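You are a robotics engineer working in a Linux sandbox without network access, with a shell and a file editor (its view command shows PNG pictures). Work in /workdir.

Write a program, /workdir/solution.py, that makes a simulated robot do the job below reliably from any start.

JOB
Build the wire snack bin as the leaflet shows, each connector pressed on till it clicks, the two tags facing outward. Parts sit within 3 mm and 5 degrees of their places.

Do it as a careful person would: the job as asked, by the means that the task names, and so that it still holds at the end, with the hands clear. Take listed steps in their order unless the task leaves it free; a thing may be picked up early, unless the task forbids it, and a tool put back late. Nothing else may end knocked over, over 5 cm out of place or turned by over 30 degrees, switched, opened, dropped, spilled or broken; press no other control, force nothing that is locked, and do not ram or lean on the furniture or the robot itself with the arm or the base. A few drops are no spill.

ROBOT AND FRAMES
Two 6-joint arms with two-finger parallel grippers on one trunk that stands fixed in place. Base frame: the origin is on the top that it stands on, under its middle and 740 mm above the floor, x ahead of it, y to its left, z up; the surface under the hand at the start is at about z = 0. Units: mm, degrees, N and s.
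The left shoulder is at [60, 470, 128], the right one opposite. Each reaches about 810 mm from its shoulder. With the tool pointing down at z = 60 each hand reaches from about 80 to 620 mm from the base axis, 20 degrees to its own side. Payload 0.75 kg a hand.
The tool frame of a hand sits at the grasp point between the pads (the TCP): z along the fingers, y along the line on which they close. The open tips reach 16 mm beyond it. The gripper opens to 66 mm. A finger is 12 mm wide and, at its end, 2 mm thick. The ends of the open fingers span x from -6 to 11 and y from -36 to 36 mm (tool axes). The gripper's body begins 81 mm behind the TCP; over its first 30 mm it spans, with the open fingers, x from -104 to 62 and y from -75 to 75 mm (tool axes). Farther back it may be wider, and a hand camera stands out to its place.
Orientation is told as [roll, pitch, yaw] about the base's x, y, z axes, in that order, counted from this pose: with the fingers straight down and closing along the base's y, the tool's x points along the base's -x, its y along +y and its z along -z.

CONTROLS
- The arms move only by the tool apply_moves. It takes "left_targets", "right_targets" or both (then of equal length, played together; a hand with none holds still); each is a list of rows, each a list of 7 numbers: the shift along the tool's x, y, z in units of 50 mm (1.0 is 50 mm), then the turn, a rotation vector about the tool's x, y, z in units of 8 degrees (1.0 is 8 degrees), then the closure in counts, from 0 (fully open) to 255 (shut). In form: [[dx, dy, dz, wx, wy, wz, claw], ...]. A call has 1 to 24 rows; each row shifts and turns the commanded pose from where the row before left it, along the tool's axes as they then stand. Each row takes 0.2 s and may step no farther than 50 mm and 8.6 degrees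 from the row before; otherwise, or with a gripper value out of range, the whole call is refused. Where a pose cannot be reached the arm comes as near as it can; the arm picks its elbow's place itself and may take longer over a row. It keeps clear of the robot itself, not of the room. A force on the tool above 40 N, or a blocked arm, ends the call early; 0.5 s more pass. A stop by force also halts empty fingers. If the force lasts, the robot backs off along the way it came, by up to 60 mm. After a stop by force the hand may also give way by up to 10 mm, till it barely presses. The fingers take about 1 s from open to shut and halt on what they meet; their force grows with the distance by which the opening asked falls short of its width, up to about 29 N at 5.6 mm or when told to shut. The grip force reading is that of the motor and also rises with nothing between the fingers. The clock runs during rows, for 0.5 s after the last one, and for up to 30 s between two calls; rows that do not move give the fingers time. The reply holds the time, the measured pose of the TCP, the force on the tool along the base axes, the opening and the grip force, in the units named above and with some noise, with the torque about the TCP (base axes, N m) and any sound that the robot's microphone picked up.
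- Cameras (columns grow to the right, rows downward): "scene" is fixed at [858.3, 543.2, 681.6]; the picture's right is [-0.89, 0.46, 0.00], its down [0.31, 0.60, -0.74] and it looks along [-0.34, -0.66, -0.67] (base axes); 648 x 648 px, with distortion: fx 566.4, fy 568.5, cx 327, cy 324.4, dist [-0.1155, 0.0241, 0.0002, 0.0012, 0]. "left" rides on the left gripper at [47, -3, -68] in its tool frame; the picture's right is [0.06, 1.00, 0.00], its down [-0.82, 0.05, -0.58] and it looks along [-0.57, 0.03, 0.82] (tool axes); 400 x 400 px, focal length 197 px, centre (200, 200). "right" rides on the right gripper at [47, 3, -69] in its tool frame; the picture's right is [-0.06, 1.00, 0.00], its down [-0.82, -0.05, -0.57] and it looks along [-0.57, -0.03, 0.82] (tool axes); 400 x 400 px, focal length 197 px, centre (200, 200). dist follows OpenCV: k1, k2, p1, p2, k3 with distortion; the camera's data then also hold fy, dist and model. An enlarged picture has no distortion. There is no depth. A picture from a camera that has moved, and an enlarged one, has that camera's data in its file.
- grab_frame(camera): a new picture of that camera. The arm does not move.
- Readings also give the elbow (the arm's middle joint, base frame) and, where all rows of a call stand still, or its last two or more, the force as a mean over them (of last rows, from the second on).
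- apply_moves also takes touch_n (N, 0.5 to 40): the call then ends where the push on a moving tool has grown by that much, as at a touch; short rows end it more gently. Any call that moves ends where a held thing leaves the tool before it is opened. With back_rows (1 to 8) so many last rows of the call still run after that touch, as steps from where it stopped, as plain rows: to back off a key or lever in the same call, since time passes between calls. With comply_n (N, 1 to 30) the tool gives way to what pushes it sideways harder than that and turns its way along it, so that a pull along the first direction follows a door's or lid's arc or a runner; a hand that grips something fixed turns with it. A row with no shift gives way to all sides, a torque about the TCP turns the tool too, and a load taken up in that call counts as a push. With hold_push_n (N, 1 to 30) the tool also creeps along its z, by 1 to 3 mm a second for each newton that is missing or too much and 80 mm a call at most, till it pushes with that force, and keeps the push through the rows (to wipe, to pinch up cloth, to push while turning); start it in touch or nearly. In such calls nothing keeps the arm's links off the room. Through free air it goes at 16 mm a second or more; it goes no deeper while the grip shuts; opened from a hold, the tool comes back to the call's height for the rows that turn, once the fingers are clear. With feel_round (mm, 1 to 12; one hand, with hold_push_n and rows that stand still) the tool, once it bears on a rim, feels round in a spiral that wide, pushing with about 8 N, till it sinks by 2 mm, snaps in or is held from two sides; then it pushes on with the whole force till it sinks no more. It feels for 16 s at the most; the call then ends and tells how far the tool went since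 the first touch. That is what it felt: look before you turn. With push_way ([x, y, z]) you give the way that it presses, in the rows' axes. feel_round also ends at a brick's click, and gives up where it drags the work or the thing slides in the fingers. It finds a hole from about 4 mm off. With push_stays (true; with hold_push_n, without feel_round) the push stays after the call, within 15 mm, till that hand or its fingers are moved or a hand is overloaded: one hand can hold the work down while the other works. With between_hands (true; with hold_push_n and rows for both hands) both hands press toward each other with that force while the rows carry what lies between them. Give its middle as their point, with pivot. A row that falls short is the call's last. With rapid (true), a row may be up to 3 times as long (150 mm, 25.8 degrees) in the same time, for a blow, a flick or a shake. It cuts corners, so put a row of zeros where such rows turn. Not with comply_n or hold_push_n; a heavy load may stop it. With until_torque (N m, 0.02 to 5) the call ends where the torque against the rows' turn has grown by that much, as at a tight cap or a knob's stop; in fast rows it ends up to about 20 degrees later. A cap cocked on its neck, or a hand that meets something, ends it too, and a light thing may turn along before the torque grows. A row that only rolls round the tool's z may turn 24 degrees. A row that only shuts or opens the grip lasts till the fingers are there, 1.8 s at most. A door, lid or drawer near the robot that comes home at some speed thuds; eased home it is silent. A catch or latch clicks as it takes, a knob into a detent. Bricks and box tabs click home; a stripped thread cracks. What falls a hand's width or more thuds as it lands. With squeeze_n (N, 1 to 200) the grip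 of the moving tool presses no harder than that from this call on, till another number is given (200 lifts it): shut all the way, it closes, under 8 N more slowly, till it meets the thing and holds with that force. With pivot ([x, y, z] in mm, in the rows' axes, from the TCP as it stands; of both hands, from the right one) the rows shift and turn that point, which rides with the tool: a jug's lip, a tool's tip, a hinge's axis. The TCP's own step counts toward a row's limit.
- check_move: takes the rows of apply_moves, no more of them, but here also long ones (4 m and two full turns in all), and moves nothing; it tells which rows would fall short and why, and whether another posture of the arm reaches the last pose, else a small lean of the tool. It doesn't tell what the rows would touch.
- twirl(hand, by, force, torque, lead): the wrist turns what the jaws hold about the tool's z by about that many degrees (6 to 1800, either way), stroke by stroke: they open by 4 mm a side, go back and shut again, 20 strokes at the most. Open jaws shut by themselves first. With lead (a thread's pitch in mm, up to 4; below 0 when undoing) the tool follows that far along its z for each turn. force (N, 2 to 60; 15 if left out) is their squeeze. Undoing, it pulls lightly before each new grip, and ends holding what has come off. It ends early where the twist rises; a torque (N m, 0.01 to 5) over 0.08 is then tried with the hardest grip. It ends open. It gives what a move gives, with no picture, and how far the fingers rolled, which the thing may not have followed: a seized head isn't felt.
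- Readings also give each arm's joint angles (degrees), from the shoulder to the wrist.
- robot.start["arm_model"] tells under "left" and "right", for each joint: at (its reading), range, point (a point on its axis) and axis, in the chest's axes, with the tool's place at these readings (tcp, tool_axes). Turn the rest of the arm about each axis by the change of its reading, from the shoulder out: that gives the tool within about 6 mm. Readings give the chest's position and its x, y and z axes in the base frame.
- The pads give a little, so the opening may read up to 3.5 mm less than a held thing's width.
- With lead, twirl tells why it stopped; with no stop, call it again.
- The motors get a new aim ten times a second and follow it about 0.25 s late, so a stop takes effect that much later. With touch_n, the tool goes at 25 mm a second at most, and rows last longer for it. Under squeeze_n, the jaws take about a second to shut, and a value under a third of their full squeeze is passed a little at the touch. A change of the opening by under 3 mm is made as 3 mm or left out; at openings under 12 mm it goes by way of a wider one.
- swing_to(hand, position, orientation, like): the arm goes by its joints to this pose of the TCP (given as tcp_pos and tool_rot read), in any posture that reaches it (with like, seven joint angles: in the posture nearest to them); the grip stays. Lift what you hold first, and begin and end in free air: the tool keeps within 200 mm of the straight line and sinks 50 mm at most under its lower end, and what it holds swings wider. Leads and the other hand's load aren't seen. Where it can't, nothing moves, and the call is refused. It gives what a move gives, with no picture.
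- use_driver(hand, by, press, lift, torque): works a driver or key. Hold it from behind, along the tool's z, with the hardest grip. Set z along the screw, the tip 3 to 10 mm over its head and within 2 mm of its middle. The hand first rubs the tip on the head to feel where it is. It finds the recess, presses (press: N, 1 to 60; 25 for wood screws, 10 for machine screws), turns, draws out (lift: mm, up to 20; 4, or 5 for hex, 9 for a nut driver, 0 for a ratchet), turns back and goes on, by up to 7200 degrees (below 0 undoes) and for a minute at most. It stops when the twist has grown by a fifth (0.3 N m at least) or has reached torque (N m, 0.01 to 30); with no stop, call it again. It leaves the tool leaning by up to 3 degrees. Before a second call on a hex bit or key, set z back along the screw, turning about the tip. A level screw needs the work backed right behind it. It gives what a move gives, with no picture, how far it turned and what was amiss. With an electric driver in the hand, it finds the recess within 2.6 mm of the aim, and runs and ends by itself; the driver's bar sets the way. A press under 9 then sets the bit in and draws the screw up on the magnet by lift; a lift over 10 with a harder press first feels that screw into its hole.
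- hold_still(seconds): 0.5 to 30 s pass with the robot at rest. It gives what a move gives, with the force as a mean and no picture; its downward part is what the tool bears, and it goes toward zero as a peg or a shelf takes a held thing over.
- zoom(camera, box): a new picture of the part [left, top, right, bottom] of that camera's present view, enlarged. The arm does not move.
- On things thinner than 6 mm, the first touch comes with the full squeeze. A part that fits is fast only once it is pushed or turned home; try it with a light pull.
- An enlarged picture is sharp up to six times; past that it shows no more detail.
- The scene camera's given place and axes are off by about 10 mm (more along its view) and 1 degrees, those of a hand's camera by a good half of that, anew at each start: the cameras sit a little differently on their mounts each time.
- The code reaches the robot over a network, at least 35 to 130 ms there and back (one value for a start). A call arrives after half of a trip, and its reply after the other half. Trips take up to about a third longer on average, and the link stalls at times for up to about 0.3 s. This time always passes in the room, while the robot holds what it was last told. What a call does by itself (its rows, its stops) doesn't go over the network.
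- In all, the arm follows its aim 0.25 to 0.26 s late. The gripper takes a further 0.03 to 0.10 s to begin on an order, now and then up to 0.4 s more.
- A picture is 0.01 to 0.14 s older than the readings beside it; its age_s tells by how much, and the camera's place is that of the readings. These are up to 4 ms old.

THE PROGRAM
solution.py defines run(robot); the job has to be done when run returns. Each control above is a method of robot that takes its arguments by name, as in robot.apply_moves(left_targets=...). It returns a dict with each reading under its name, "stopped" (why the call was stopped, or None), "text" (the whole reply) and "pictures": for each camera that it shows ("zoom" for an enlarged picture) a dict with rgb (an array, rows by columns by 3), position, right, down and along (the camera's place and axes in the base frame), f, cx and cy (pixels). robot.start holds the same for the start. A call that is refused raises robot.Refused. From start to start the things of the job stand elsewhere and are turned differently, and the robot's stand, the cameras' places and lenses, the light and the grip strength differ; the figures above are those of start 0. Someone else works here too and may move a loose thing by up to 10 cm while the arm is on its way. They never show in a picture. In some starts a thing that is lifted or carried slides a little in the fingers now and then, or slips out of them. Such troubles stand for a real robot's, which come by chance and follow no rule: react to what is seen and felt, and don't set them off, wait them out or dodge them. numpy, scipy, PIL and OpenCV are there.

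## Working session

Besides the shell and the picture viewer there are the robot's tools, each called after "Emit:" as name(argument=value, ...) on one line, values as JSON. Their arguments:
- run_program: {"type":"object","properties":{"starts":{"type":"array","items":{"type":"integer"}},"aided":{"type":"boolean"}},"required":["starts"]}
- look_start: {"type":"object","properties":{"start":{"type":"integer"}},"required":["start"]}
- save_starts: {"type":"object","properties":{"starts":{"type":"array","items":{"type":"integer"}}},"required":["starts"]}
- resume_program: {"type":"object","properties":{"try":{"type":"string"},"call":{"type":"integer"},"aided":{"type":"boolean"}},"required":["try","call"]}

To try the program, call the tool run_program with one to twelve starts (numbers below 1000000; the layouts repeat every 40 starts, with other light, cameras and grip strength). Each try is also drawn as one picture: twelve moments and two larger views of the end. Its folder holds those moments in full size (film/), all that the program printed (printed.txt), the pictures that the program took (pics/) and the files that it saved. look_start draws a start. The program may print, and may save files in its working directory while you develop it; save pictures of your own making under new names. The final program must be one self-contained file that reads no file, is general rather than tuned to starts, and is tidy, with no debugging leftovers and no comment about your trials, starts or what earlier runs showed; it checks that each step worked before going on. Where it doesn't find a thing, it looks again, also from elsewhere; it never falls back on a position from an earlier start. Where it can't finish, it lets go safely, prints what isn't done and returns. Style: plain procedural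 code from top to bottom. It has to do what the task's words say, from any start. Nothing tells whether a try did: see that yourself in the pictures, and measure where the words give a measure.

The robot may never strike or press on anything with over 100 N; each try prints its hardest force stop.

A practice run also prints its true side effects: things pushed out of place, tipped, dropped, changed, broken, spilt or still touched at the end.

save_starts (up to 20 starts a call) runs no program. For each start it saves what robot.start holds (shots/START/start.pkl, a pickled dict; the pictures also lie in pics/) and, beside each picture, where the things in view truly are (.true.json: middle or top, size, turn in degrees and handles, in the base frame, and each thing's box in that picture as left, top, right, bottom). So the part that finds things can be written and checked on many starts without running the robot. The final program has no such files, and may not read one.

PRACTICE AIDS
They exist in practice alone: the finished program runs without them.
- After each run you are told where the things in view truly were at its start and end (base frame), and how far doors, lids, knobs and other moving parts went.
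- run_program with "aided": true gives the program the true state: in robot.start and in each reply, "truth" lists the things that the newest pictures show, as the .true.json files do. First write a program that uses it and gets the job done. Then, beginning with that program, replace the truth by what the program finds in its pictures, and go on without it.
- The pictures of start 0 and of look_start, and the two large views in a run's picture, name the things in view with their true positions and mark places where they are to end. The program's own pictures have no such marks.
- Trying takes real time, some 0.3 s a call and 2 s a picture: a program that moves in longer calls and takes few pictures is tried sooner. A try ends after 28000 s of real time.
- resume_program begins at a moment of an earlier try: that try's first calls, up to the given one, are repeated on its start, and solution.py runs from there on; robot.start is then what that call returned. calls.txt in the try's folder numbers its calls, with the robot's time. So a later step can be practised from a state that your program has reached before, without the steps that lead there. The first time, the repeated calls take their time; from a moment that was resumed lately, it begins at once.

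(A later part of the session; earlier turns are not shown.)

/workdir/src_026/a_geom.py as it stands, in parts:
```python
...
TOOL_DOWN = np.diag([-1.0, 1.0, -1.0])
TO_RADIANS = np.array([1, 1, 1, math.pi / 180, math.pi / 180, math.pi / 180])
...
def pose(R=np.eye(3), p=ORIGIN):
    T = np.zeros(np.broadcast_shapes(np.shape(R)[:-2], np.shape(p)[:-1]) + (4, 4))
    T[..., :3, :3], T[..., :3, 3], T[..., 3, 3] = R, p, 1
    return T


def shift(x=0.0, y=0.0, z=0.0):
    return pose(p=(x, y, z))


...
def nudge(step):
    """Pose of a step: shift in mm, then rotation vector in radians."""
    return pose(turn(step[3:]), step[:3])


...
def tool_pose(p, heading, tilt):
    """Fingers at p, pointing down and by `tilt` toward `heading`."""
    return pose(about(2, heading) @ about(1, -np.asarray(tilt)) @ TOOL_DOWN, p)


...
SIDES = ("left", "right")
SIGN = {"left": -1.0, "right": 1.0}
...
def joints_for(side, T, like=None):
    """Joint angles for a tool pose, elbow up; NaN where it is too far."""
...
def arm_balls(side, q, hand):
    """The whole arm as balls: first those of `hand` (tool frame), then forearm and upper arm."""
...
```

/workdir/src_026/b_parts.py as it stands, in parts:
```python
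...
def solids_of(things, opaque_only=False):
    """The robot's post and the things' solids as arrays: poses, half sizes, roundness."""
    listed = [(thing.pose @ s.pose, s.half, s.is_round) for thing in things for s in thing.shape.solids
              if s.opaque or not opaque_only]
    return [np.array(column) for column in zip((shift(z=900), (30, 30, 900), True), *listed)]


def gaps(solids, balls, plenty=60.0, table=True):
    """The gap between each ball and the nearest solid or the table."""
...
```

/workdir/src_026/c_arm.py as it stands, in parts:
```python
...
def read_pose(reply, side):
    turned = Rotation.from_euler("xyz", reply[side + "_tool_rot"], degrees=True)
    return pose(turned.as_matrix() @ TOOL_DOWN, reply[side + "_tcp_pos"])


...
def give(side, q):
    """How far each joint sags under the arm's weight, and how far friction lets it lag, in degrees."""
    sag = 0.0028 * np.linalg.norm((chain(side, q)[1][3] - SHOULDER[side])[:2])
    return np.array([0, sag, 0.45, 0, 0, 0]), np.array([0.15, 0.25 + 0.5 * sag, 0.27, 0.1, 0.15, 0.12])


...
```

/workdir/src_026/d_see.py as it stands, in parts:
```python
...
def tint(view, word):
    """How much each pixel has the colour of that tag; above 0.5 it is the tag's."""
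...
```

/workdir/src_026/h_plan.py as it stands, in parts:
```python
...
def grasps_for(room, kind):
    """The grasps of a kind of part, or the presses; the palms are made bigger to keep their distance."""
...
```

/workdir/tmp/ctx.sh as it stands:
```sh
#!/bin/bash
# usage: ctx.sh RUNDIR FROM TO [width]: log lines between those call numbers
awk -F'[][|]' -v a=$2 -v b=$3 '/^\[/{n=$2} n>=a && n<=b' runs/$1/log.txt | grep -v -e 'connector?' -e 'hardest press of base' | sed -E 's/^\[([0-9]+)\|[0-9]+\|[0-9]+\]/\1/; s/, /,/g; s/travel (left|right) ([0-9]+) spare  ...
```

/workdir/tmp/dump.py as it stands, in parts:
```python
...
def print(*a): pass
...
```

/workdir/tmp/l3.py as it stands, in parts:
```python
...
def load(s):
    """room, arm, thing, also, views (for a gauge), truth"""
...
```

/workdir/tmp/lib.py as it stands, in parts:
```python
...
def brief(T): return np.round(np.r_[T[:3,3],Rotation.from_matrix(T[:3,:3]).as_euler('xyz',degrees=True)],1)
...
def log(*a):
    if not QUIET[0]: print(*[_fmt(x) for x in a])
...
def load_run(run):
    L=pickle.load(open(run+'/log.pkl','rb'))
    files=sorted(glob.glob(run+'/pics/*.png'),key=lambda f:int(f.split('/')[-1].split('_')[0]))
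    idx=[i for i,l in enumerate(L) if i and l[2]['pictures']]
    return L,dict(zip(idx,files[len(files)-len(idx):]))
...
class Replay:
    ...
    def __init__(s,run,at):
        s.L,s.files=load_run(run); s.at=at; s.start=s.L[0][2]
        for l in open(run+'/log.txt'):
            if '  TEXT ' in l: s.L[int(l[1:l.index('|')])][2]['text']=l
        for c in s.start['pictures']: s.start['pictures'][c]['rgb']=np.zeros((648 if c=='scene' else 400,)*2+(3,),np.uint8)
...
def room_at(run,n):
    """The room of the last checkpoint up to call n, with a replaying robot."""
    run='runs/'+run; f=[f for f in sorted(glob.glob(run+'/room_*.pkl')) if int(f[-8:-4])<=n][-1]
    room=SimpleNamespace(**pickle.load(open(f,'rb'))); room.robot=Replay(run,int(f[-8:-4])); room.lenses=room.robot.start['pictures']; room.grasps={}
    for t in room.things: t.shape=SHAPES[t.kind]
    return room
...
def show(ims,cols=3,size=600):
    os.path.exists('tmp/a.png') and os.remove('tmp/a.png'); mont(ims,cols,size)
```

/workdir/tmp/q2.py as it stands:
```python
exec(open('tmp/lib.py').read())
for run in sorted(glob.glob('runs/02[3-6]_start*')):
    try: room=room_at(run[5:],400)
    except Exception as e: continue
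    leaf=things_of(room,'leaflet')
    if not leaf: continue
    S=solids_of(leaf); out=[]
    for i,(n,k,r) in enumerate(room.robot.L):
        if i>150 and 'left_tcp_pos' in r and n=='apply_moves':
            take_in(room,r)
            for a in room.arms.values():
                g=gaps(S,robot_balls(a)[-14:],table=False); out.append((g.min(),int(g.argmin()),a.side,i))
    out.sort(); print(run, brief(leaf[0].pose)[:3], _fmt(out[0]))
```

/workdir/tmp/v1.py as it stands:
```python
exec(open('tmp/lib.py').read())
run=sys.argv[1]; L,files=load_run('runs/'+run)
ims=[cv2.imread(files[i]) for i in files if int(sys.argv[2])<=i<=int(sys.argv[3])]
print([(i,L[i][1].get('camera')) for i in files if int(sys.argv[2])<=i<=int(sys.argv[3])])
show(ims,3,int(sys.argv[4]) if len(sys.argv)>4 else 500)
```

```bash
cd /workdir; sed -i 's/    out.sort(); print/    out.sort(); out and print/' tmp/q2.py; python3 tmp/q2.py;  tmp/ctx.sh 026_start9 1195 1420 330 | grep -v "seen floor\|vantage\|search\|CHECKP" | awk '!/travel/ || NR<22' | head -60
```

```text
runs/025_start11 [266.2  -7.8  -3.3] [32.53, 1, 'right', 1042]
runs/025_start15 [273.4  78.6   1.8] [46.61, 9, 'left', 913]
runs/025_start18 [303.9  -5.5  -2.7] [-2.85, 7, 'left', 207]
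runs/025_start19 [274.9  -9.6  -2.2] [22.23, 8, 'right', 722]
runs/025_start4 [260.9  70.6   1.1] [-0.22, 0, 'left', 196]
runs/025_start7 [292.3  77.3   1.7] [10.65, 9, 'left', 588]
runs/026_start12 [286.3   4.7  -6.5] [38.81, 7, 'right', 345]
runs/026_start14 [345.1  18.2   8.2] [6.39, 6, 'left', 254]
runs/026_start15 [271.5  78.4   4.1] [28.87, 9, 'left', 642]
runs/026_start18 [306.6  -3.8  -5.9] [13.57, 6, 'left', 179]
runs/026_start2 [286.4 -18.5  -4.4] [6.2, 6, 'left', 656]
runs/026_start4 [260.   71.2   2.9] [26.33, 9, 'left', 214]
runs/026_start7 [290.5  78.3   3.9] [8.29, 5, 'right', 444]
runs/026_start9 [280.1  90.9   3.9] [4.67, 9, 'left', 598]
1195 travel left 1 38.0 [371.5,275.4,176.8,155.7,-8.5,54.4]
1198 tag? salty [[0.97,[416.3,212.3,12.9,-110.0,2.0,-171.7]],[0.91,[416.6,209.6,15.2,78.9,2.4,-171.4]],[0.91,[416.5,210.6,12.9,116.4,-1.8,8.3]]]
1198   inspected tag True [416.3,212.3,12.9,-110.0,2.0,-171.7] ['off',[1.3,0.3,0.9],'yaw',-171.66,-172.0,'tilt',109.97,107]
1198 plan tag cost 5.53 of 170 [[416.3,212.3,12.9,-110.0,2.0,-171.7],['left',98,[0.0,-13.4,-8.0,0.0,60.0,90.0]],['right',41,[8.7,0.0,20.5,180.0,60.0,0.0]],[404.0,63.4,114.5,0.1,-0.2,-173.0]]
1198 STEP pick tag left
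1198 travel left 1 2.01 [412.7,222.7,72.5,178.0,10.0,98.0]
1202   seen tag 132 0.72 [416.9,211.5,11.2,-109.5,2.2,-171.7] ['off',[1.9,-0.5,-0.8],'yaw',-171.68,-172.0,'tilt',109.48,107]
1210   shut 43.2 for 43 [-0.5,0.3,0.7]
1213 plan tag cost 3.79 of 169 [['left',98,[0.0,-12.8,-7.4,0.0,60.0,90.0]],['right',41,[8.7,0.0,20.5,180.0,60.0,0.0]],[404.0,63.4,114.5,0.1,-0.2,-173.0]]
1213 STEP hand over tag left
1213 SETBACK there is no room for the left arm
1213 travel left 1 0.31 [350.0,500.0,290.0,180.0,40.0,112.0]
1216 plan tag cost 4.48 of 169 [['left',98,[0.0,-12.8,-7.4,0.0,60.0,90.0]],['right',61,[19.1,0.0,22.6,180.0,45.0,0.0]],[403.5,63.4,113.9,0.2,0.1,-172.9]]
1216 STEP hand over tag left
1216 SETBACK there is no room for the left arm
1218 plan tag cost 4.52 of 169 [['left',98,[0.0,-12.8,-7.4,0.0,60.0,90.0]],['right',39,[7.1,0.0,22.6,180.0,45.0,0.0]],[403.5,63.4,113.9,0.2,0.1,-172.9]]
1218 STEP hand over tag left
1218 SETBACK there is no room for the left arm
1220 plan tag cost 5.44 of 169 [['left',98,[0.0,-12.8,-7.4,0.0,60.0,90.0]],['right',38,[7.1,0.0,22.6,180.0,-45.0,180.0]],[403.4,63.4,113.9,0.2,0.1,-172.9]]
1220 STEP hand over tag left
1220 SETBACK there is no room for the left arm
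1235 FORGET tag [480.7,569.5,12.5,-114.6,-0.1,-76.8]
1240 tag? salty [[1.0,[481.4,569.1,6.0,-90.7,1.5,-78.0]],[0.93,[482.0,569.6,7.0,95.7,-0.4,101.4]],[0.89,[481.9,569.2,11.5,102.1,7.0,12.2]]]
1243 tag? salty [[0.98,[482.2,573.3,2.4,-90.4,-1.6,-78.0]],[0.98,[482.2,573.3,2.4,-90.2,-1.7,-78.0]],[0.95,[481.5,581.9,-4.3,95.1,-1.1,-167.8]]]
1243   inspected tag True [482.2,573.3,2.4,-90.4,-1.6,-78.0] ['off',[-0.8,4.3,-2.6],'yaw',-77.97,-78.0,'tilt',90.35,90]
1243 plan tag cost inf of 170 [[403.5,63.4,113.9,0.1,0.1,-172.9]]
1243 SETBACK no grasp brings the tag to its place
1250 tag? salty [[0.98,[482.5,572.0,2.4,-90.8,-1.7,-77.8]],[0.96,[481.2,577.9,-2.5,97.1,-2.6,-167.0]],[0.92,[482.0,574.1,1.7,104.9,3.4,-78.4]]]
1250   inspected tag True [482.5,572.0,2.4,-90.8,-1.7,-77.8] ['off',[-0.5,3.0,-2.6],'yaw',-77.82,-78.0,'tilt',90.83,90]
1250 plan tag cost inf of 170 [[403.5,63.4,113.9,0.2,0.1,-172.9]]
1250 SETBACK no grasp brings the tag to its place
1257 tag? salty [[1.04,[483.1,568.8,4.5,-90.6,-0.2,-78.0]],[0.91,[482.9,572.2,8.9,94.1,1.0,-78.0]],[0.9,[482.8,569.3,5.5,92.8,-0.1,101.7]]]
1257   inspected tag True [483.1,568.8,4.5,-90.6,-0.2,-78.0] ['off',[0.1,-0.2,-0.5],'yaw',-78.01,-78.0,'tilt',90.6,90]
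1257 plan tag cost 8.86 of 170 [[483.1,568.8,4.5,-90.6,-0.2,-78.0],['left',90,[0.0,-12.5,0.0,-90.0,90.0,0.0]],['right',39,[7.1,0.0,22.6,180.0,45.0,0.0]],[403.5,63.4,113.9,0.2,0.1,-172.9]]
1257 STEP pick tag left
1261   seen tag 191 0.57 [482.9,570.0,6.2,-95.0,1.3,-77.8] ['off',[-0.1,1.0,1.2],'yaw',-77.78,-78.0,'tilt',94.97,90]
1268   shut 43.2 for 43 [-0.3,-0.6,0.3]
1271 plan tag cost 5.27 of 169 [['left',90,[0.0,-12.2,0.4,-90.0,90.0,0.0]],['right',17,[-4.9,0.0,22.6,180.0,45.0,0.0]],[403.5,63.4,113.9,0.2,0.1,-172.9]]
1271 STEP hand over tag left
1277   trials 1 [[72.0,175,0.81]] grip change [-0.6,4.9,-0.8,4.3,0.8,-0.7] [[-0.0,0.0,-0.0],[-6.5,7.2,-3.3],[0.8,-4.0,2.6]]
1277   seen tag 175 0.81 [428.7,-1.7,291.6,-24.6,26.8,-125.2] ['off',[6.7,0.3,-2.4],'yaw',-125.21,-126.0,'tilt',35.7,35]
1282   trials 2 [[92.0,230,0.81],[32.8,228,0.54]] grip change [0.7,-2.3,2.0,0.3,0.2,-0.8] [[-0.0,-0.1,-0.1],[-6.6,7.3,-5.5],[0.1,-1.0,1.7],[-0.5,-1.9,-1.7]]
1282   seen tag 230 0.81 [426.8,-2.1,296.4,-24.4,26.5,-126.0] ['off',[4.8,-1.1,-0.6],'yaw',-126.03,-126.0,'tilt',35.36,35]
1288   shut 10.0 for 10 [0.6,-0.4,-1.1]
1295 plan tag cost 2.29 of 169 [['right',17,[-5.4,-0.0,23.2,180.0,45.0,0.0]],[403.5,63.4,113.9,0.2,0.1,-172.9]]
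1295 STEP fit tag right
1300   trials 2 [[27.6,161,0.57],[24.2,162,0.59]] grip change [0.2,-0.3,3.2,0.5,0.4,1.4] [[0.0,-0.1,-0.0],[-3.4,2.6,-3.3],[1.4,0.0,-0.5]]
1300   seen tag 161 0.57 [401.2,36.7,157.6,0.6,0.2,-171.5] ['off',[2.2,-1.3,1.6],'yaw',-171.5,-173.0,'tilt',0.65,1]
1306   trials 2 [[21.6,136,0.56],[15.6,136,0.56]] grip change [-0.1,0.2,-1.0,-0.5,-0.6,-0.3] [[0.0,-0.0,-0.1],[-2.9,3.3,-2.2],[0.6,-1.6,0.0]]
1306   seen tag 136 0.56 [403.8,66.5,131.7,-0.5,-0.7,-173.4] ['off',[2.8,-1.5,-0.3],'yaw',-173.37,-175.0,'tilt',0.88,1]
1320   twist 0 8.62
1323   trials 2 [[18.0,140,0.53],[12.0,140,0.53]] grip change [0.1,0.1,-0.0,0.0,-0.2,0.2] [[0.0,-0.0,-0.1],[-3.4,2.6,-1.5],[0.8,-0.8,-0.3]]
1323   seen tag 140 0.53 [406.6,61.1,126.9,-0.5,-0.5,-172.8] ['off',[2.6,-0.9,0.9],'yaw',-172.84,-174.0,'tilt',0.71,0]
1323   lowered [-2.7,-1.4,15.5] 0.78
1330   trials 2 [[22.8,143,0.56],[16.8,143,0.56]] grip change [0.1,0.0,-0.0,-0.2,0.2,-0.2] [[0.1,-0.0,-0.1],[-3.6,2.7,-2.0],[0.7,-0.8,0.1]]
1330   seen tag 143 0.56 [403.8,63.7,135.0,-0.2,0.2,-172.4] ['off',[2.8,-1.3,0.0],'yaw',-172.45,-174.0,'tilt',0.29,1]
1343   twist 0 6.36
1346   trials 2 [[8.8,103,0.49],[2.8,103,0.49]] grip change [0.7,0.4,0.1,1.0,-0.2,-0.9] [[0.0,-0.0,-0.0],[-4.9,3.3,-1.2],[0.8,0.2,-0.1]]
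1346   seen tag 103 0.49 [405.6,58.0,119.6,1.0,-0.2,-173.1] ['off',[1.6,-2.0,0.6],'yaw',-173.09,-174.0,'tilt',0.99,0]
1346   lowered [-1.9,-0.3,8.0] 1.54
```

```bash
cd /workdir; cat > tmp/q3.py <<'E'
exec(open('tmp/lib.py').read())
for run,n,l,r in (('026_start9',1213,98,41),('026_start12',1099,85,103)):
    room=room_at(run,n); t0=time.time(); G=grasps_for(room,'tag'); print(len(G.pose),time.time()-t0)
    M=G.meeting[l,r]; print(brief(M))
    for side,g in (('left',l),('right',r)):
        for back in (0,45):
            q=joints_for(side,M@G.pose[g]@shift(z=-back)); b=arm_balls(side,q,G.hand[g])
            for t in room.things:
                if t is room.arms['left'].held: continue
                gg=gaps(solids_of([t]),b)
                if gg.min()<20: print(side,back,q,t.kind,gg.min(),gg.argmin()-len(b))
for k in ('grid','connector'):
    t0=time.time(); G=grasps_for(room,k); print(k,len(G.pose),time.time()-t0)
E
python3 tmp/q3.py; tmp/ctx.sh 026_start9 1346 1420 230 | grep -v "seen floor\|vantage\|search\|CHECKP" | head -24
```

```text
118 0.3730473518371582
[ 430.   -60.   290.   -28.3   26.9 -103.7]
left 0 [  71.2   32.1   70.7 -100.    58.1   79.1] leaflet -6.823005818698583 -5
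left 45 [  75.7   27.5   78.8 -100.3   63.    82.2] leaflet 8.052756439545448 -4
118 0.34641265869140625
[ 430.   -60.   290.  -137.   -51.7   53.8]
grid 528 8.539218664169312
connector 204 1.1666038036346436
1346   trials 2 [[8.8,103,0.49],[2.8,103,0.49]] grip change [0.7,0.4,0.1,1.0,-0.2,-0.9] [[0.0,-0.0,-0.0],[-4.9,3.3,-1.2],[0.8,0.2,-0.1]]
1346   seen tag 103 0.49 [405.6,58.0,119.6,1.0,-0.2,-173.1] ['off',[1.6,-2.0,0.6],'yaw',-173.09,-174.0,'tilt',0.99,0]
1346   lowered [-1.9,-0.3,8.0] 1.54
1358   trials 2 [[17.0,135,0.53],[11.0,135,0.53]] grip change [-0.3,-0.4,0.0,-0.5,-0.1,0.8] [[0.0,-0.1,-0.0],[-4.7,2.3,-2.2],[0.8,0.7,0.3]]
1358   seen tag 135 0.53 [403.4,62.9,133.3,-0.6,-0.3,-171.3] ['off',[2.4,-1.1,0.3],'yaw',-171.27,-173.0,'tilt',0.68,0]
1368   twist 0 -0.79
1371   trials 2 [[1.2,122,0.41],[-4.8,122,0.41]] grip change [-0.2,-0.1,0.0,0.5,0.2,-0.0] [[0.1,-0.0,-0.0],[-4.1,2.2,-1.3],[1.2,-0.0,0.3]]
1371   seen tag 122 0.41 [405.3,58.5,118.5,0.1,0.0,-172.3] ['off',[2.3,-1.5,0.5],'yaw',-172.27,-174.0,'tilt',0.07,0]
1371   lowered [-1.7,-0.8,7.0] 0.27
1374 SETBACK the tag does not go onto its seat
1376 travel left 1 38.0 [350.0,500.0,290.0,180.0,40.0,112.0]
1377 travel right 1 1.49 [350.0,-500.0,290.0,-180.0,40.0,-112.0]
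1380 travel right 1 12.0 [570.0,-510.0,76.0,180.0,5.0,175.5]
1392 FORGET tag [551.5,-504.3,33.3,-0.0,-40.8,177.1]
1392 travel right 1 38.0 [350.0,-500.0,290.0,-180.0,40.0,-112.0]
1397 tag? salty [[1.05,[525.0,-532.6,6.0,-91.9,-1.1,-167.5]],[0.92,[525.5,-533.1,10.5,105.1,2.0,13.2]],[0.9,[524.6,-536.5,7.5,92.4,-5.1,-166.7]]]
1397 travel right 1 38.0 [475.2,-593.6,108.8,146.8,5.7,174.8]
1400 tag? salty [[1.03,[527.1,-527.2,-4.2,-91.4,1.9,-166.6]],[0.72,[524.4,-530.7,0.2,-89.4,-0.6,13.0]],[0.69,[521.0,-530.6,4.7,89.0,-2.6,104.7]]]
1400   inspected tag True [527.1,-527.2,-4.2,-91.4,1.9,-166.6] ['off',[7.1,3.8,-9.2],'yaw',-166.58,-167.0,'tilt',91.38,90]
1400 plan tag cost inf of 170 [[402.5,59.4,114.0,0.2,0.1,-172.2]]
1400 SETBACK no grasp brings the tag to its place
1400 travel right 1 38.0 [350.0,-500.0,290.0,-180.0,40.0,-112.0]
1404 travel right 1 38.0 [477.8,-624.3,170.4,145.4,-13.5,165.6]
1408 travel right 1 38.0 [515.8,-610.2,108.6,146.3,2.7,-156.6]
```

```bash
cd /workdir; tmp/ctx.sh 026_start9 1295 1372 200 | grep "seen floor\|travel"; python3 tmp/v1.py 026_start9 1344 1371 420
```

```text
1295 travel right 2 3.79 [408.1,35.1,178.1,-179.8,45.1,-172.7]
1296 travel left 1 38.0 [444.3,252.4,284.4,125.7,4.5,12.6]
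1300   seen floor 1024 0.88 [473.3,7.9,0.5,-0.1,-0.2,-172.8] ['off',[2.3,-1.1,-9.5],'yaw',-172.85,-173.0,'tilt',0.21,0]
1306   seen floor 1096 0.9 [474.3,7.5,-0.1,-0.1,-0.2,-172.8] ['off',[3.3,-1.5,-10.1],'yaw',-172.77,-173.0,'tilt',0.2,0]
1323   seen floor 1099 0.9 [474.1,5.8,0.1,-0.1,-0.2,-172.3] ['off',[3.1,-1.2,-9.9],'yaw',-172.29,-173.0,'tilt',0.17,0]
1330   seen floor 1094 0.89 [474.5,5.5,-0.4,-0.1,-0.1,-172.3] ['off',[3.5,-1.5,-10.4],'yaw',-172.31,-173.0,'tilt',0.1,0]
1346   seen floor 1098 0.92 [473.9,4.5,0.1,-0.1,-0.2,-172.0] ['off',[2.9,-0.5,-9.9],'yaw',-171.96,-172.0,'tilt',0.27,0]
1358   seen floor 1083 0.91 [474.0,4.8,0.1,-0.1,-0.2,-172.1] ['off',[3.0,-1.2,-9.9],'yaw',-172.09,-173.0,'tilt',0.21,0]
1371   seen floor 1094 0.92 [473.9,4.3,0.2,-0.1,-0.2,-172.1] ['off',[2.9,-0.7,-9.8],'yaw',-172.11,-173.0,'tilt',0.17,0]
[(1344, 'right'), (1345, 'scene'), (1346, 'left'), (1356, 'right'), (1357, 'scene'), (1358, 'left'), (1369, 'right'), (1370, 'scene'), (1371, 'left')]
```

View /workdir/tmp/a.png

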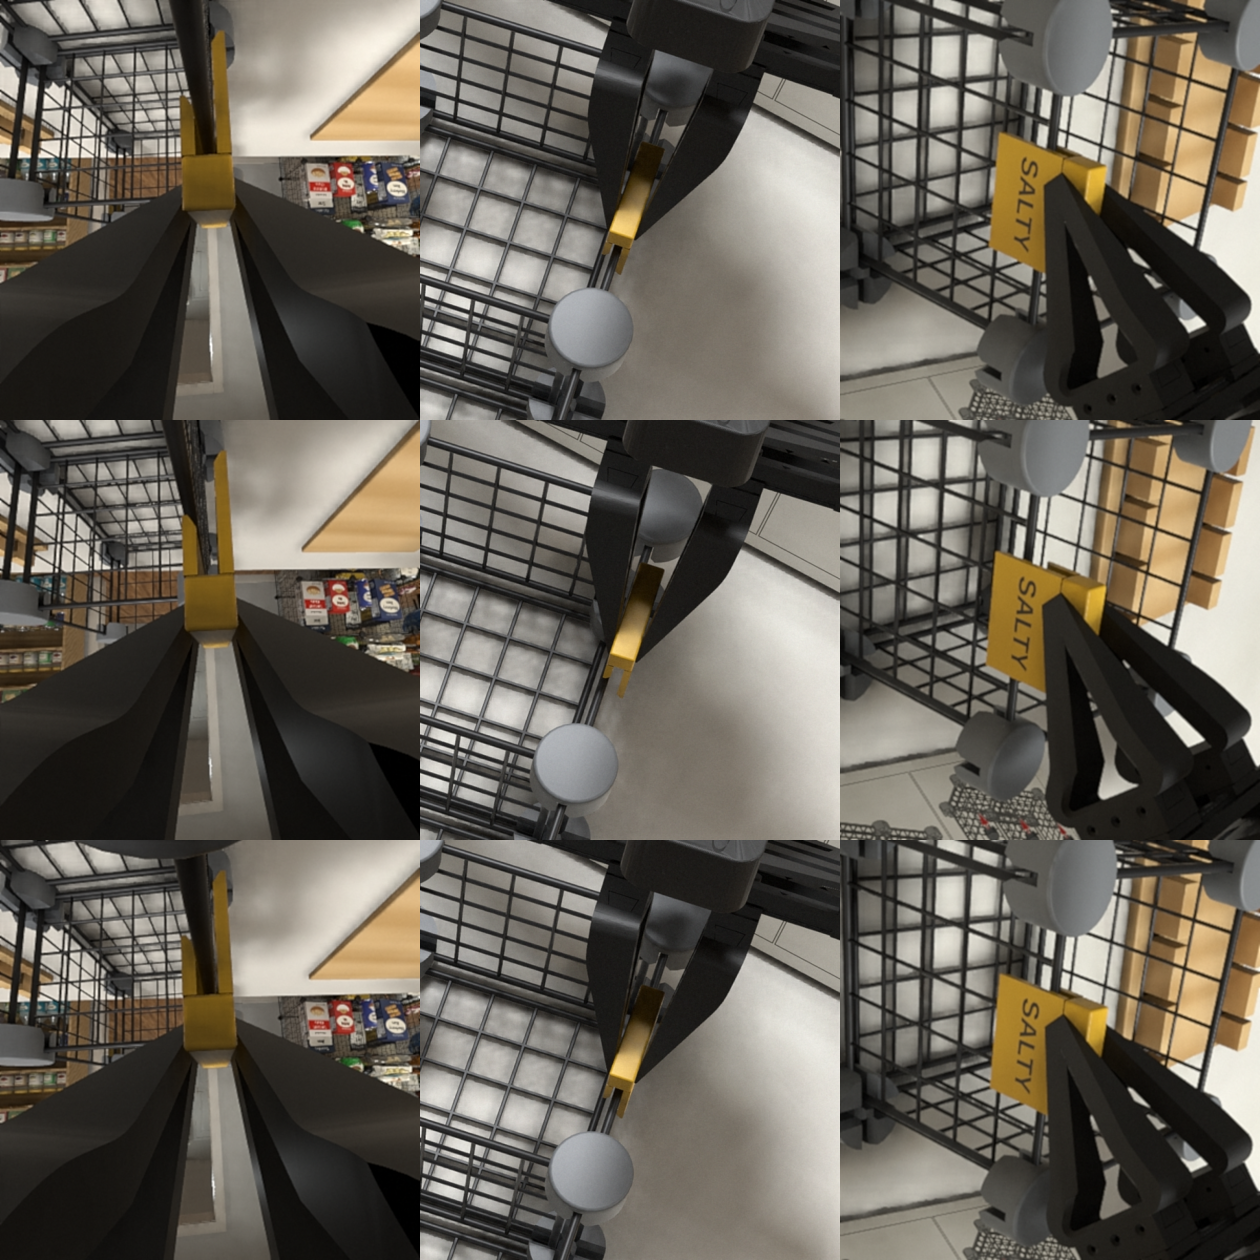

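```bash
cd /workdir; cat > tmp/q4.py <<'E'
exec(open('tmp/lib.py').read())
run,a,b,side=sys.argv[1],int(sys.argv[2]),int(sys.argv[3]),sys.argv[4]
L,files=load_run('runs/'+run)
for i in range(a,b):
    n,k,r=L[i]
    if n=='apply_moves' and side+'_targets' in k:
        rows=np.array(k[side+'_targets']); T=read_pose(r,side)
        print(i,len(rows),'cmd',T[:3,:3]@rows[:,:3].sum(0)*50,'pos',np.array(r[side+'_tcp_pos']),'F',np.array(r[side+'_ft_force']),np.delete(r[side+'_joint angles'],2))
E
python3 tmp/q4.py 026_start9 1330 1373 right
```

```text
1331 2 cmd [ 0.4 -5.7 -2.7] pos [411.   52.  155.3] F [2.7 8.  1.1] [ 66.9  43.9  46.2 -38.8  70.3  68.9]
1332 2 cmd [  1.   -0.5 -23.1] pos [411.   52.2 151.2] F [-1.8 -0.7  0.1] [ 66.9  44.   46.8 -38.8  69.9  69.3]
1333 2 cmd [ 1.5  0.1 -0.8] pos [411.   52.4 148.7] F [-1.4 -2.2  0. ] [ 66.9  44.3  46.7 -38.9  69.9  69.2]
1334 2 cmd [ 1.  -1.  -0.1] pos [411.1  52.5 148.5] F [-2.3 -2.3  0.8] [ 66.9  44.4  46.5 -39.   70.   69.2]
1335 2 cmd [ 0.9 -1.2  0.1] pos [411.1  52.4 148.6] F [-2.5 -3.7  0. ] [ 66.9  44.6  46.1 -38.8  70.4  68.6]
1336 2 cmd [ 0.6 -1.8 14.5] pos [412.1  50.8 147. ] F [ 1.6  6.3 -0.3] [ 66.9  44.6  46.6 -39.3  70.3  69.7]
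1337 2 cmd [-0.5  0.6 -1.4] pos [412.9  51.  145.6] F [ 1.3  7.8 -0.4] [ 66.7  44.4  47.1 -39.2  69.7  69.6]
1338 2 cmd [ -2.4   1.5 -13.6] pos [412.7  50.7 144.9] F [ 0.9  2.3 -0.2] [ 66.7  44.4  47.2 -39.1  69.7  69.6]
1339 2 cmd [-0.6  0.5 -7.6] pos [412.   50.4 141. ] F [-1.  -0.6 -0.3] [ 66.7  44.4  47.8 -38.9  69.3  69.8]
1340 2 cmd [ 0.1  0.8 -3.5] pos [412.2  50.6 140.5] F [-2.3 -2.   2.8] [ 66.8  44.5  47.8 -39.2  69.3  69.8]
1341 2 cmd [-0.1  0.5 -2.5] pos [413.1  51.1 139.2] F [-0.3  0.4  3.1] [ 66.8  44.7  47.8 -39.6  69.   70. ]
1342 2 cmd [-1.1 -0.3 12.9] pos [413.8  51.  137.1] F [1.7 4.5 2.2] [ 66.7  44.7  48.4 -39.9  68.5  70.6]
1343 2 cmd [ 0.4  2.8 -0.7] pos [413.9  51.3 137.3] F [-1.5 -4.1 -0.7] [ 66.7  44.7  48.3 -39.6  68.5  70.4]
1347 2 cmd [-0.2 -0.1 17.7] pos [415.5  52.6 154. ] F [-1.  -1.7  0.3] [ 66.6  44.7  45.3 -39.   70.3  69. ]
1348 2 cmd [-5.3  3.  -2.2] pos [411.3  56.5 149.3] F [2.1 5.9 0.9] [ 66.8  44.7  45.8 -37.9  69.4  68.2]
1349 2 cmd [ 0.4 -1.   2.2] pos [410.6  55.1 145.7] F [0.5 1.9 0. ] [ 66.8  44.1  47.6 -38.2  68.3  68.7]
1350 2 cmd [1.2 0.8 8.1] pos [411.8  55.8 153.6] F [-0.2  0.1  0.8] [ 66.8  44.   46.4 -38.4  69.   68.5]
1351 2 cmd [ -0.7  -0.  -16.8] pos [412.   56.2 154.2] F [-0.7 -1.8  0.9] [ 66.8  44.1  46.1 -38.4  69.2  68.7]
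1352 2 cmd [-0.1 -1.2  5.5] pos [411.2  56.1 145.7] F [2.5 5.6 0. ] [ 66.8  44.1  47.5 -38.4  68.1  68.7]
1353 2 cmd [ 0.8 -0.3  8.9] pos [411.2  54.4 152.9] F [ 0.  -0.5 -0.6] [ 66.8  44.1  46.2 -38.3  69.5  68.3]
1354 2 cmd [  0.1   1.4 -19.1] pos [411.1  55.9 147.6] F [1.3 1.3 1.2] [ 66.8  44.1  47.3 -38.4  68.4  69.1]
1355 2 cmd [ 0.7 -0.5 13.9] pos [411.4  55.7 151. ] F [ 0.2 -1.2 -1.1] [ 66.8  44.1  46.7 -38.4  68.8  68.7]
1359 2 cmd [ 1.1 -7.3  1.6] pos [411.2  50.2 147.9] F [1.5 3.  0.6] [ 66.8  43.2  49.  -39.2  68.4  69.8]
1360 2 cmd [  1.2   0.4 -11.3] pos [411.1  49.9 151.8] F [-2.1 -3.4  0. ] [ 66.9  43.2  48.3 -39.4  69.1  70.1]
1361 2 cmd [ 0.3 -0.1 -7.8] pos [412.1  49.9 150.1] F [0.2 0.3 1.2] [ 66.8  43.3  48.5 -39.6  68.8  70.2]
1362 2 cmd [-0.4 -0.1 -3.4] pos [411.6  50.1 144.6] F [-0.6 -0.4  1.1] [ 66.7  43.4  49.2 -39.4  68.2  70.2]
1363 2 cmd [ 0.4 -1.  11.4] pos [411.8  49.8 140.6] F [2.1 5.9 0.3] [ 66.7  43.4  49.9 -39.5  67.6  70.6]
1364 2 cmd [ -1.4   1.  -15.6] pos [411.8  49.8 138.4] F [0.2 0.5 1.2] [ 66.8  43.4  50.5 -40.   67.2  71.6]
1365 2 cmd [ 0.8 -0.5 -5.6] pos [412.2  49.8 137.6] F [-2.   0.4  1.6] [ 66.7  43.5  50.6 -39.9  67.   71.6]
1366 2 cmd [-0.6  0.3 -2.3] pos [412.   49.6 134.6] F [-0.3  1.   0.6] [ 66.7  43.5  51.1 -39.9  66.6  71.7]
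1367 2 cmd [-0.9  0.8 -3.4] pos [412.1  49.9 130.4] F [-0.1 -0.4  1.4] [ 66.7  43.8  51.2 -39.9  66.4  72.1]
1368 2 cmd [-0.   2.2 11.6] pos [413.2  50.8 136.2] F [-1.2 -3.7  0.4] [ 66.6  43.8  50.2 -39.8  66.9  71.7]
1372 2 cmd [ 0.1  0.2 17.7] pos [412.8  51.2 144. ] F [-1.  -1.8 -0.3] [ 66.6  43.8  48.5 -38.9  68.3  70.6]
```

```bash
cd /workdir; cat > tmp/q5.py <<'E'
exec(open('tmp/lib.py').read())
def series(run):
    L=pickle.load(open(run+'/log.pkl','rb')); cmd={}; last={}; out={s:[] for s in SIDES}
    for i,(n,k,r) in enumerate(L):
        if 'left_tcp_pos' not in r or n=='zoom': continue
        for s in SIDES:
            like=np.delete(r[s+'_joint angles'],2); q=joints_for(s,read_pose(r,s),like)
            if n=='swing_to' and k['hand']==s:
                cmd[s]=pose(Rotation.from_euler('xyz',k['orientation'],degrees=True).as_matrix()@TOOL_DOWN,k['position'])
            if n=='apply_moves' and s+'_targets' in k and s in cmd:
                before=joints_for(s,cmd[s],last[s])
                for row in k[s+'_targets']: cmd[s]=cmd[s]@nudge(np.array(row[:6])*[50,50,50,8,8,8]*TO_RADIANS)
                aim=joints_for(s,cmd[s],like)
                out[s].append(np.r_[i,len(k[s+'_targets']),q,last[s],aim,before,r[s+'_ft_force']])
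            last[s]=q
    return {s:np.array(v) for s,v in out.items()}
if __name__=='__main__':
  np.set_printoptions(precision=2)
  D={}
  for run in sorted(glob.glob('runs/026_start*')):
    S=series(run); D[run]=S
    for s in SIDES:
        A=S[s]; A=A[np.isfinite(A).all(1)]; q,l,aim,bef=A[:,2:8],A[:,8:14],A[:,14:20],A[:,20:26]
        g=np.array([give(s,x) for x in q]); e=aim-q+g[:,0]; res=[]
        for j in range(6):
            d=(q-l)[:,j]; m=(np.abs(d)>0.15)&(np.abs(d)<3)&(A[:,1]<=3)&(np.sign(d)==np.sign((aim-bef)[:,j]))
            up,dn=np.median((e[:,j]/g[:,1,j])[m&(d>0)]),np.median((e[:,j]/g[:,1,j])[m&(d<0)])
            res.append(((up-dn)/2,(up+dn)/2))
        print(run[9:],s,'lag ratio',np.array(res)[:,0],'bias',np.array(res)[:,1])
  pickle.dump(D,open('tmp/series.pkl','wb'))
E
python3 tmp/q5.py
```

```text
start12 left lag ratio [0.68 0.9  1.04 0.17 0.85 0.62] bias [-0.89  0.24 -1.16  2.13  1.46 -1.45]
start12 right lag ratio [0.87 0.86 1.34 0.98 1.3  0.61] bias [-0.03 -0.11  2.03  1.5  -2.76 -0.91]
start14 left lag ratio [0.5  0.88 1.58 1.42 1.09 0.75] bias [-0.83  0.34 -0.4   4.72 -0.39 -2.31]
start14 right lag ratio [0.63 0.86 1.35 0.85 0.95 0.95] bias [-0.56  0.08 -0.53 -0.4   0.93 -0.4 ]
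start15 left lag ratio [0.63 0.84 1.3  0.66 1.34 0.48] bias [-0.69 -0.06  0.58  2.23  1.13 -1.14]
start15 right lag ratio [0.54 0.82 0.92 2.13 0.93 0.4 ] bias [ 0.15  0.27 -1.23  2.19  0.88  0.53]
start18 left lag ratio [0.71 0.92 1.07 1.65 0.68 1.  ] bias [-0.07  0.16  1.02  2.55 -1.46 -0.28]
start18 right lag ratio [0.58 0.83 1.56 0.05 1.01 0.34] bias [ 0.3   0.51 -2.13  0.29  1.63  0.05]
start2 left lag ratio [0.55 0.85 1.57 0.92 1.24 0.38] bias [-0.34  0.21  0.46  0.64 -0.58 -1.02]
start2 right lag ratio [0.68 0.84 1.47 0.82 0.94 1.1 ] bias [ 0.37 -0.02  0.41 -0.76 -0.81  0.99]
start4 left lag ratio [0.91 0.9  1.59 0.9  1.25 0.89] bias [-0.54  0.21 -0.34 -0.41  0.28  0.55]
start4 right lag ratio [ nan 0.85 1.42 1.52 1.4  0.21] bias [  nan  0.37 -0.88 -2.34  0.04  0.01]
start7 left lag ratio [0.4  0.91 1.43 0.8  0.69 0.66] bias [ 0.82  0.19  0.2  -0.93 -0.81  0.14]
start7 right lag ratio [0.95 0.82 1.   1.31 0.97 0.87] bias [ 0.47  0.65 -3.07  0.24  1.67  0.62]
start9 left lag ratio [0.96 0.9  0.91 0.53 0.74 0.47] bias [-0.58  0.22 -1.51 -2.3   2.15  1.31]
start9 right lag ratio [0.65 0.88 0.74 1.6  1.29 0.67] bias [-0.47  0.04  1.35  0.42 -1.77 -0.61]
```

```bash
cd /workdir; cat > tmp/q6.py <<'E'
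exec(open('tmp/lib.py').read())
np.set_printoptions(precision=2)
D=pickle.load(open('tmp/series.pkl','rb')); A=D['runs/'+sys.argv[1]][sys.argv[4]]
for a in A:
    if int(sys.argv[2])<=a[0]<=int(sys.argv[3]): print(int(a[0]),'daim',a[14:20]-a[20:26],'dq',a[2:8]-a[8:14],'e',a[14:20]-a[2:8])
E
python3 tmp/q6.py 026_start9 1347 1372 right
```

```text
1347 daim [-0.   -0.87 -1.61  0.46  1.22 -1.16] dq [-0.07 -0.08 -2.85  0.45  1.72 -1.3 ] e [ 0.13 -2.41  1.05 -0.29 -0.57  0.4 ]
1348 daim [ 0.24 -0.8   1.63  0.88 -1.53 -0.65] dq [ 0.16 -0.02  0.53  1.15 -0.9  -0.83] e [ 0.2  -3.2   2.15 -0.55 -1.2   0.58]
1349 daim [ 0.01 -0.6   0.93 -0.57 -0.6   0.63] dq [-0.01 -0.58  1.75 -0.23 -1.02  0.53] e [ 0.23 -3.22  1.34 -0.89 -0.78  0.68]
1350 daim [ 0.02 -0.03 -1.22 -0.2   0.64 -0.21] dq [ 0.03 -0.08 -1.09 -0.27  0.56 -0.2 ] e [ 0.22 -3.18  1.2  -0.81 -0.7   0.67]
1351 daim [-0.02  1.21  0.57  0.17 -0.31  0.18] dq [ 0.01  0.21 -0.5   0.03  0.3   0.13] e [ 0.19 -2.18  2.28 -0.67 -1.3   0.72]
1352 daim [-0.08 -0.94  0.77  0.05 -0.44 -0.01] dq [-0.01 -0.    1.48 -0.01 -1.09  0.05] e [ 0.13 -3.12  1.56 -0.61 -0.65  0.66]
1353 daim [-0.02 -0.24 -1.12  0.06  0.88 -0.17] dq [-0.01 -0.22 -0.97  0.15  1.24 -0.38] e [ 0.12 -3.13  1.41 -0.7  -1.01  0.87]
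1354 daim [ 0.    1.53  0.56 -0.17 -0.75  0.32] dq [ 0.01  0.1   0.83 -0.09 -1.07  0.73] e [ 0.11 -1.7   1.13 -0.78 -0.69  0.46]
1355 daim [-0.02 -0.8  -0.91  0.01  0.67 -0.59] dq [ 0.03 -0.02 -0.52 -0.11  0.47 -0.26] e [ 0.07 -2.48  0.74 -0.66 -0.49  0.14]
1359 daim [-0.18 -1.32  2.3  -0.91 -0.27  1.42] dq [-0.06 -0.95  2.36 -0.7  -0.52  1.04] e [-0.05 -2.86  0.68 -0.87 -0.24  0.52]
1360 daim [-0.02  1.56 -0.9  -0.12  0.62  0.14] dq [ 0.11  0.11 -0.86 -0.19  0.9   0.29] e [-0.18 -1.41  0.64 -0.81 -0.52  0.37]
1361 daim [-0.12  0.34  0.67  0.17 -0.63 -0.22] dq [-0.06  0.04  0.35 -0.26 -0.43  0.13] e [-0.25 -1.11  0.96 -0.38 -0.72  0.03]
1362 daim [-0.06  0.09  0.32  0.28 -0.24 -0.08] dq [-0.03  0.22  0.45  0.24 -0.38  0.01] e [-0.28 -1.24  0.82 -0.33 -0.58 -0.06]
1363 daim [-0.03 -1.45  0.87 -0.39 -0.69  0.81] dq [-0.08 -0.09  0.88 -0.03 -0.76  0.27] e [-0.22 -2.6   0.81 -0.69 -0.51  0.48]
1364 daim [ 0.22  1.27  0.49 -0.41 -0.36  0.88] dq [ 0.12  0.01  0.58 -0.65 -0.41  1.12] e [-0.12 -1.35  0.73 -0.46 -0.46  0.24]
1365 daim [-0.18  0.36  0.22  0.27 -0.27  0.05] dq [-0.08 -0.03  0.16  0.13 -0.25  0.04] e [-0.22 -0.96  0.78 -0.32 -0.48  0.24]
1366 daim [ 0.09  0.15  0.17 -0.15 -0.09  0.11] dq [-0.04  0.05  0.39  0.1  -0.3  -0.02] e [-0.09 -0.87  0.56 -0.57 -0.26  0.37]
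1367 daim [ 0.15  0.17  0.38 -0.31 -0.34  0.51] dq [ 0.    0.34  0.13 -0.08 -0.2   0.46] e [ 0.05 -1.03  0.81 -0.81 -0.4   0.43]
1368 daim [-0.05 -0.51 -1.26  0.81  0.4  -0.43] dq [-0.04  0.06 -1.12  0.13  0.6  -0.42] e [ 0.04 -1.6   0.67 -0.13 -0.6   0.42]
1372 daim [ 0.   -0.91 -1.53  0.49  1.19 -1.15] dq [-0.05 -0.04 -1.6   0.88  1.27 -1.1 ] e [ 0.1  -2.48  0.75 -0.52 -0.68  0.37]
```

```bash
cd /workdir; cat > tmp/q7.py <<'E'
exec(open('tmp/lib.py').read())
np.set_printoptions(precision=2)
D=pickle.load(open('tmp/series.pkl','rb'))
for run,s in (('runs/026_start9','right'),('runs/026_start7','right'),('runs/026_start14','left')):
    A=D[run][s]; A=A[np.isfinite(A).all(1)]
    q=A[:,2:8]; e=A[:,14:20]-q+np.array([give(s,x)[0] for x in q])
    park=np.abs(q-joints_for(s,tool_pose(np.array([350,-500*SIGN[s],290]),68*SIGN[s],40))).max(1)<9
    print(run,s)
    for a,x in list(zip(A[park],e[park]))[::3]: print(int(a[0]),x)
E
python3 tmp/q7.py
```

```text
runs/026_start9 right
6 [-0.14 -0.22  0.57  0.49  0.1  -0.37]
79 [-0.3  -0.05  0.12  0.34  0.19 -0.63]
201 [ 0.04 -0.02  0.42  0.61 -0.08 -0.18]
296 [-0.07 -0.05  0.56  0.32 -0.36 -0.24]
396 [-0.29 -0.14  0.44  0.24 -0.15 -0.24]
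556 [-0.42  0.3  -0.05 -0.01  0.31 -0.18]
631 [-0.22  0.37 -0.09  0.42  0.06 -0.33]
754 [-0.52  0.19  0.52  0.44  0.05 -0.84]
812 [-0.63 -0.26  0.81  0.46  0.25 -1.03]
976 [-0.58 -0.07  0.34  0.5   0.28 -0.65]
1107 [-0.73  0.03  0.45  0.67  0.28 -1.03]
1379 [-0.84  0.23 -0.05  0.78  0.76 -0.97]
1401 [-0.07  0.09  0.2   0.63  0.01 -0.46]
runs/026_start7 right
6 [-0.18  0.21  0.1   0.46  0.42 -0.22]
177 [ 0.1  -0.12  0.56  0.57 -0.21 -0.18]
279 [ 0.22  0.01  0.34  0.28 -0.29  0.12]
359 [ 0.22 -0.2   0.55  0.37 -0.16 -0.07]
500 [ 0.11 -0.25 -0.02  0.15  0.24  0.48]
615 [ 0.06 -0.42 -0.08  0.54  0.7   0.49]
736 [-0.23 -0.67  0.61  0.41  0.2   0.5 ]
948 [-0.19 -0.26 -0.41  0.82  0.36 -0.1 ]
1178 [-0.07 -0.47  0.01  0.29  0.3   0.23]
runs/026_start14 left
3 [-0.28 -0.52  1.08  0.46  0.06 -0.53]
157 [-0.    0.16  0.37  0.39  0.09 -0.13]
264 [0.05 0.05 0.34 0.31 0.1  0.06]
414 [-0.49 -0.16 -0.2   0.33  0.33 -0.4 ]
551 [-0.25  0.16  0.17  0.42  0.16 -0.31]
645 [-0.15  0.36  0.26  0.48  0.09 -0.14]
778 [-0.06  0.33  0.3   0.38  0.01 -0.32]
907 [ 0.01  0.26  0.76  0.35 -0.35 -0.37]
981 [-0.15  0.6   0.23  0.43  0.17 -0.43]
1165 [-0.28  0.45  0.28  0.54  0.31 -0.3 ]
1289 [-0.28  0.52  0.17  0.52  0.57 -0.2 ]
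1354 [-0.11  0.37  0.36  0.25  0.11 -0.14]
1425 [-0.06  0.56 -0.6   0.36  0.39  0.14]
1512 [ 0.12  0.64 -0.14  0.06  0.43  0.19]
```

```bash
cd /workdir; cat > tmp/q8.py <<'E'
exec(open('tmp/lib.py').read())
import re
# collect salty inspect views of all runs
out=[]
for run in sorted(glob.glob('runs/02[2-6]_start*')+glob.glob('runs/019_start*')):
    calls=[int(l[1:l.index('|')]) for l in open(run+'/log.txt') if 'tag? salty' in l]
    if not calls: continue
    try: room=room_at(run[5:],10**6)
    except Exception as e: continue
    L,files=room.robot.L,room.robot.files
    seen=set()
    for c in calls:
        for i in (c-1,c):
            if i in files:
                cam=L[i][1]['camera']
                if cam in seen or cam not in room.white: continue
                seen.add(cam); out.append((run[5:],i,cam,cv2.imread(files[i])[:,:,::-1].copy(),room.white[cam]))
pickle.dump(out,open('tmp/salty.pkl','wb')); print(len(out))
for o in out: print(o[0],o[1],o[2],o[4],end='; ')
E
python3 tmp/q8.py
```

```text
30
019_start11 62 scene [205.2 194.6 175.5]; 019_start15 59 scene [208.9 202.3 199.6]; 019_start4 59 scene [204.  196.7 177.4]; 019_start7 65 scene [251.9 239.7 223.2]; 025_start11 63 scene [205.3 194.6 175.5]; 025_start11 982 left [234.2 221.8 197.8]; 025_start15 59 scene [208.9 202.3 199.6]; 025_start18 66 scene [231.2 225.8 213.3]; 025_start19 62 scene [215.9 206.8 193.3]; 025_start19 1001 left [210.7 197.3 181.1]; 025_start4 60 scene [204.  196.7 177.4]; 025_start7 63 scene [251.9 239.7 223.2]; 026_start12 64 scene [225.8 218.1 209.4]; 026_start12 1077 left [217.9 207.5 196. ]; 026_start12 1194 right [253.2 225.4 204.8]; 026_start14 62 scene [231.8 234.1 228.7]; 026_start14 1314 left [208.6 214.5 212.1]; 026_start15 62 scene [208.9 202.3 199.6]; 026_start15 1019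 left [212.9 213.  216.3]; 026_start18 62 scene [231.2 225.8 213.3]; 026_start18 1092 left [239.5 232.4 220.8]; 026_start2 63 scene [205.6 202.  191.9]; 026_start2 1273 left [218.1 213.  206.7]; 026_start4 65 scene [204.  196.7 177.4]; 026_start4 954 left [194.1 183.2 170.5]; 026_start7 64 scene [251.9 239.7 223.2]; 026_start7 1042 left [253.5 236.7 217.1]; 026_start9 63 scene [226.6 223.6 214.8]; 026_start9 1197 left [246.7 243.5 229.5]; 026_start9 1399 right [251.2 244.9 231.4]; 
```

```bash
cd /workdir; cat > tmp/q9.py <<'E'
exec(open('tmp/lib.py').read())
out=[o for o in pickle.load(open('tmp/salty.pkl','rb')) if not o[0].startswith('019')]
pick=[o for o in out if o[2]!='scene'][:12]
ims=[]
for run,i,cam,rgb,white in pick:
    v=SimpleNamespace(rgb=cv2.GaussianBlur(rgb.astype(np.float32),(0,0),0.7),white=white,maps={})
    im=cv2.resize(rgb[:,:,::-1],(300,300)); cv2.putText(im,f'{run} {cam}',(4,14),0,0.5,(0,0,255),1)
    lg=np.log((v.rgb+4)/white); u=lg[...,0]-lg[...,1]; w=lg[...,1]-lg[...,2]
    H=np.histogram2d(w.ravel(),u.ravel(),bins=150,range=[[-0.2,2.3],[-0.2,1.05]])[0][::-1]
    h=cv2.applyColorMap(np.clip(np.log1p(H)*40,0,255).astype(np.uint8),cv2.COLORMAP_INFERNO); h=cv2.resize(h,(300,300),interpolation=0)
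    for t in (0,0.5,1,1.5): cv2.line(h,(0,int(300-(t+.2)*120)),(300,int(300-(t+.2)*120)),(90,90,90))
    for t in (0,0.25,0.5): cv2.line(h,(int((t+.2)*240),0),(int((t+.2)*240),300),(90,90,90))
    c=cv2.findContours((cv2.resize(tint(v,'salty'),(300,300))>.5).astype(np.uint8),1,1)[0]; cv2.drawContours(im,c,-1,(255,0,0))
    ims+= [im,h]
show(ims,6,260)
E
python3 tmp/q9.py
```

```text
(no output)
```

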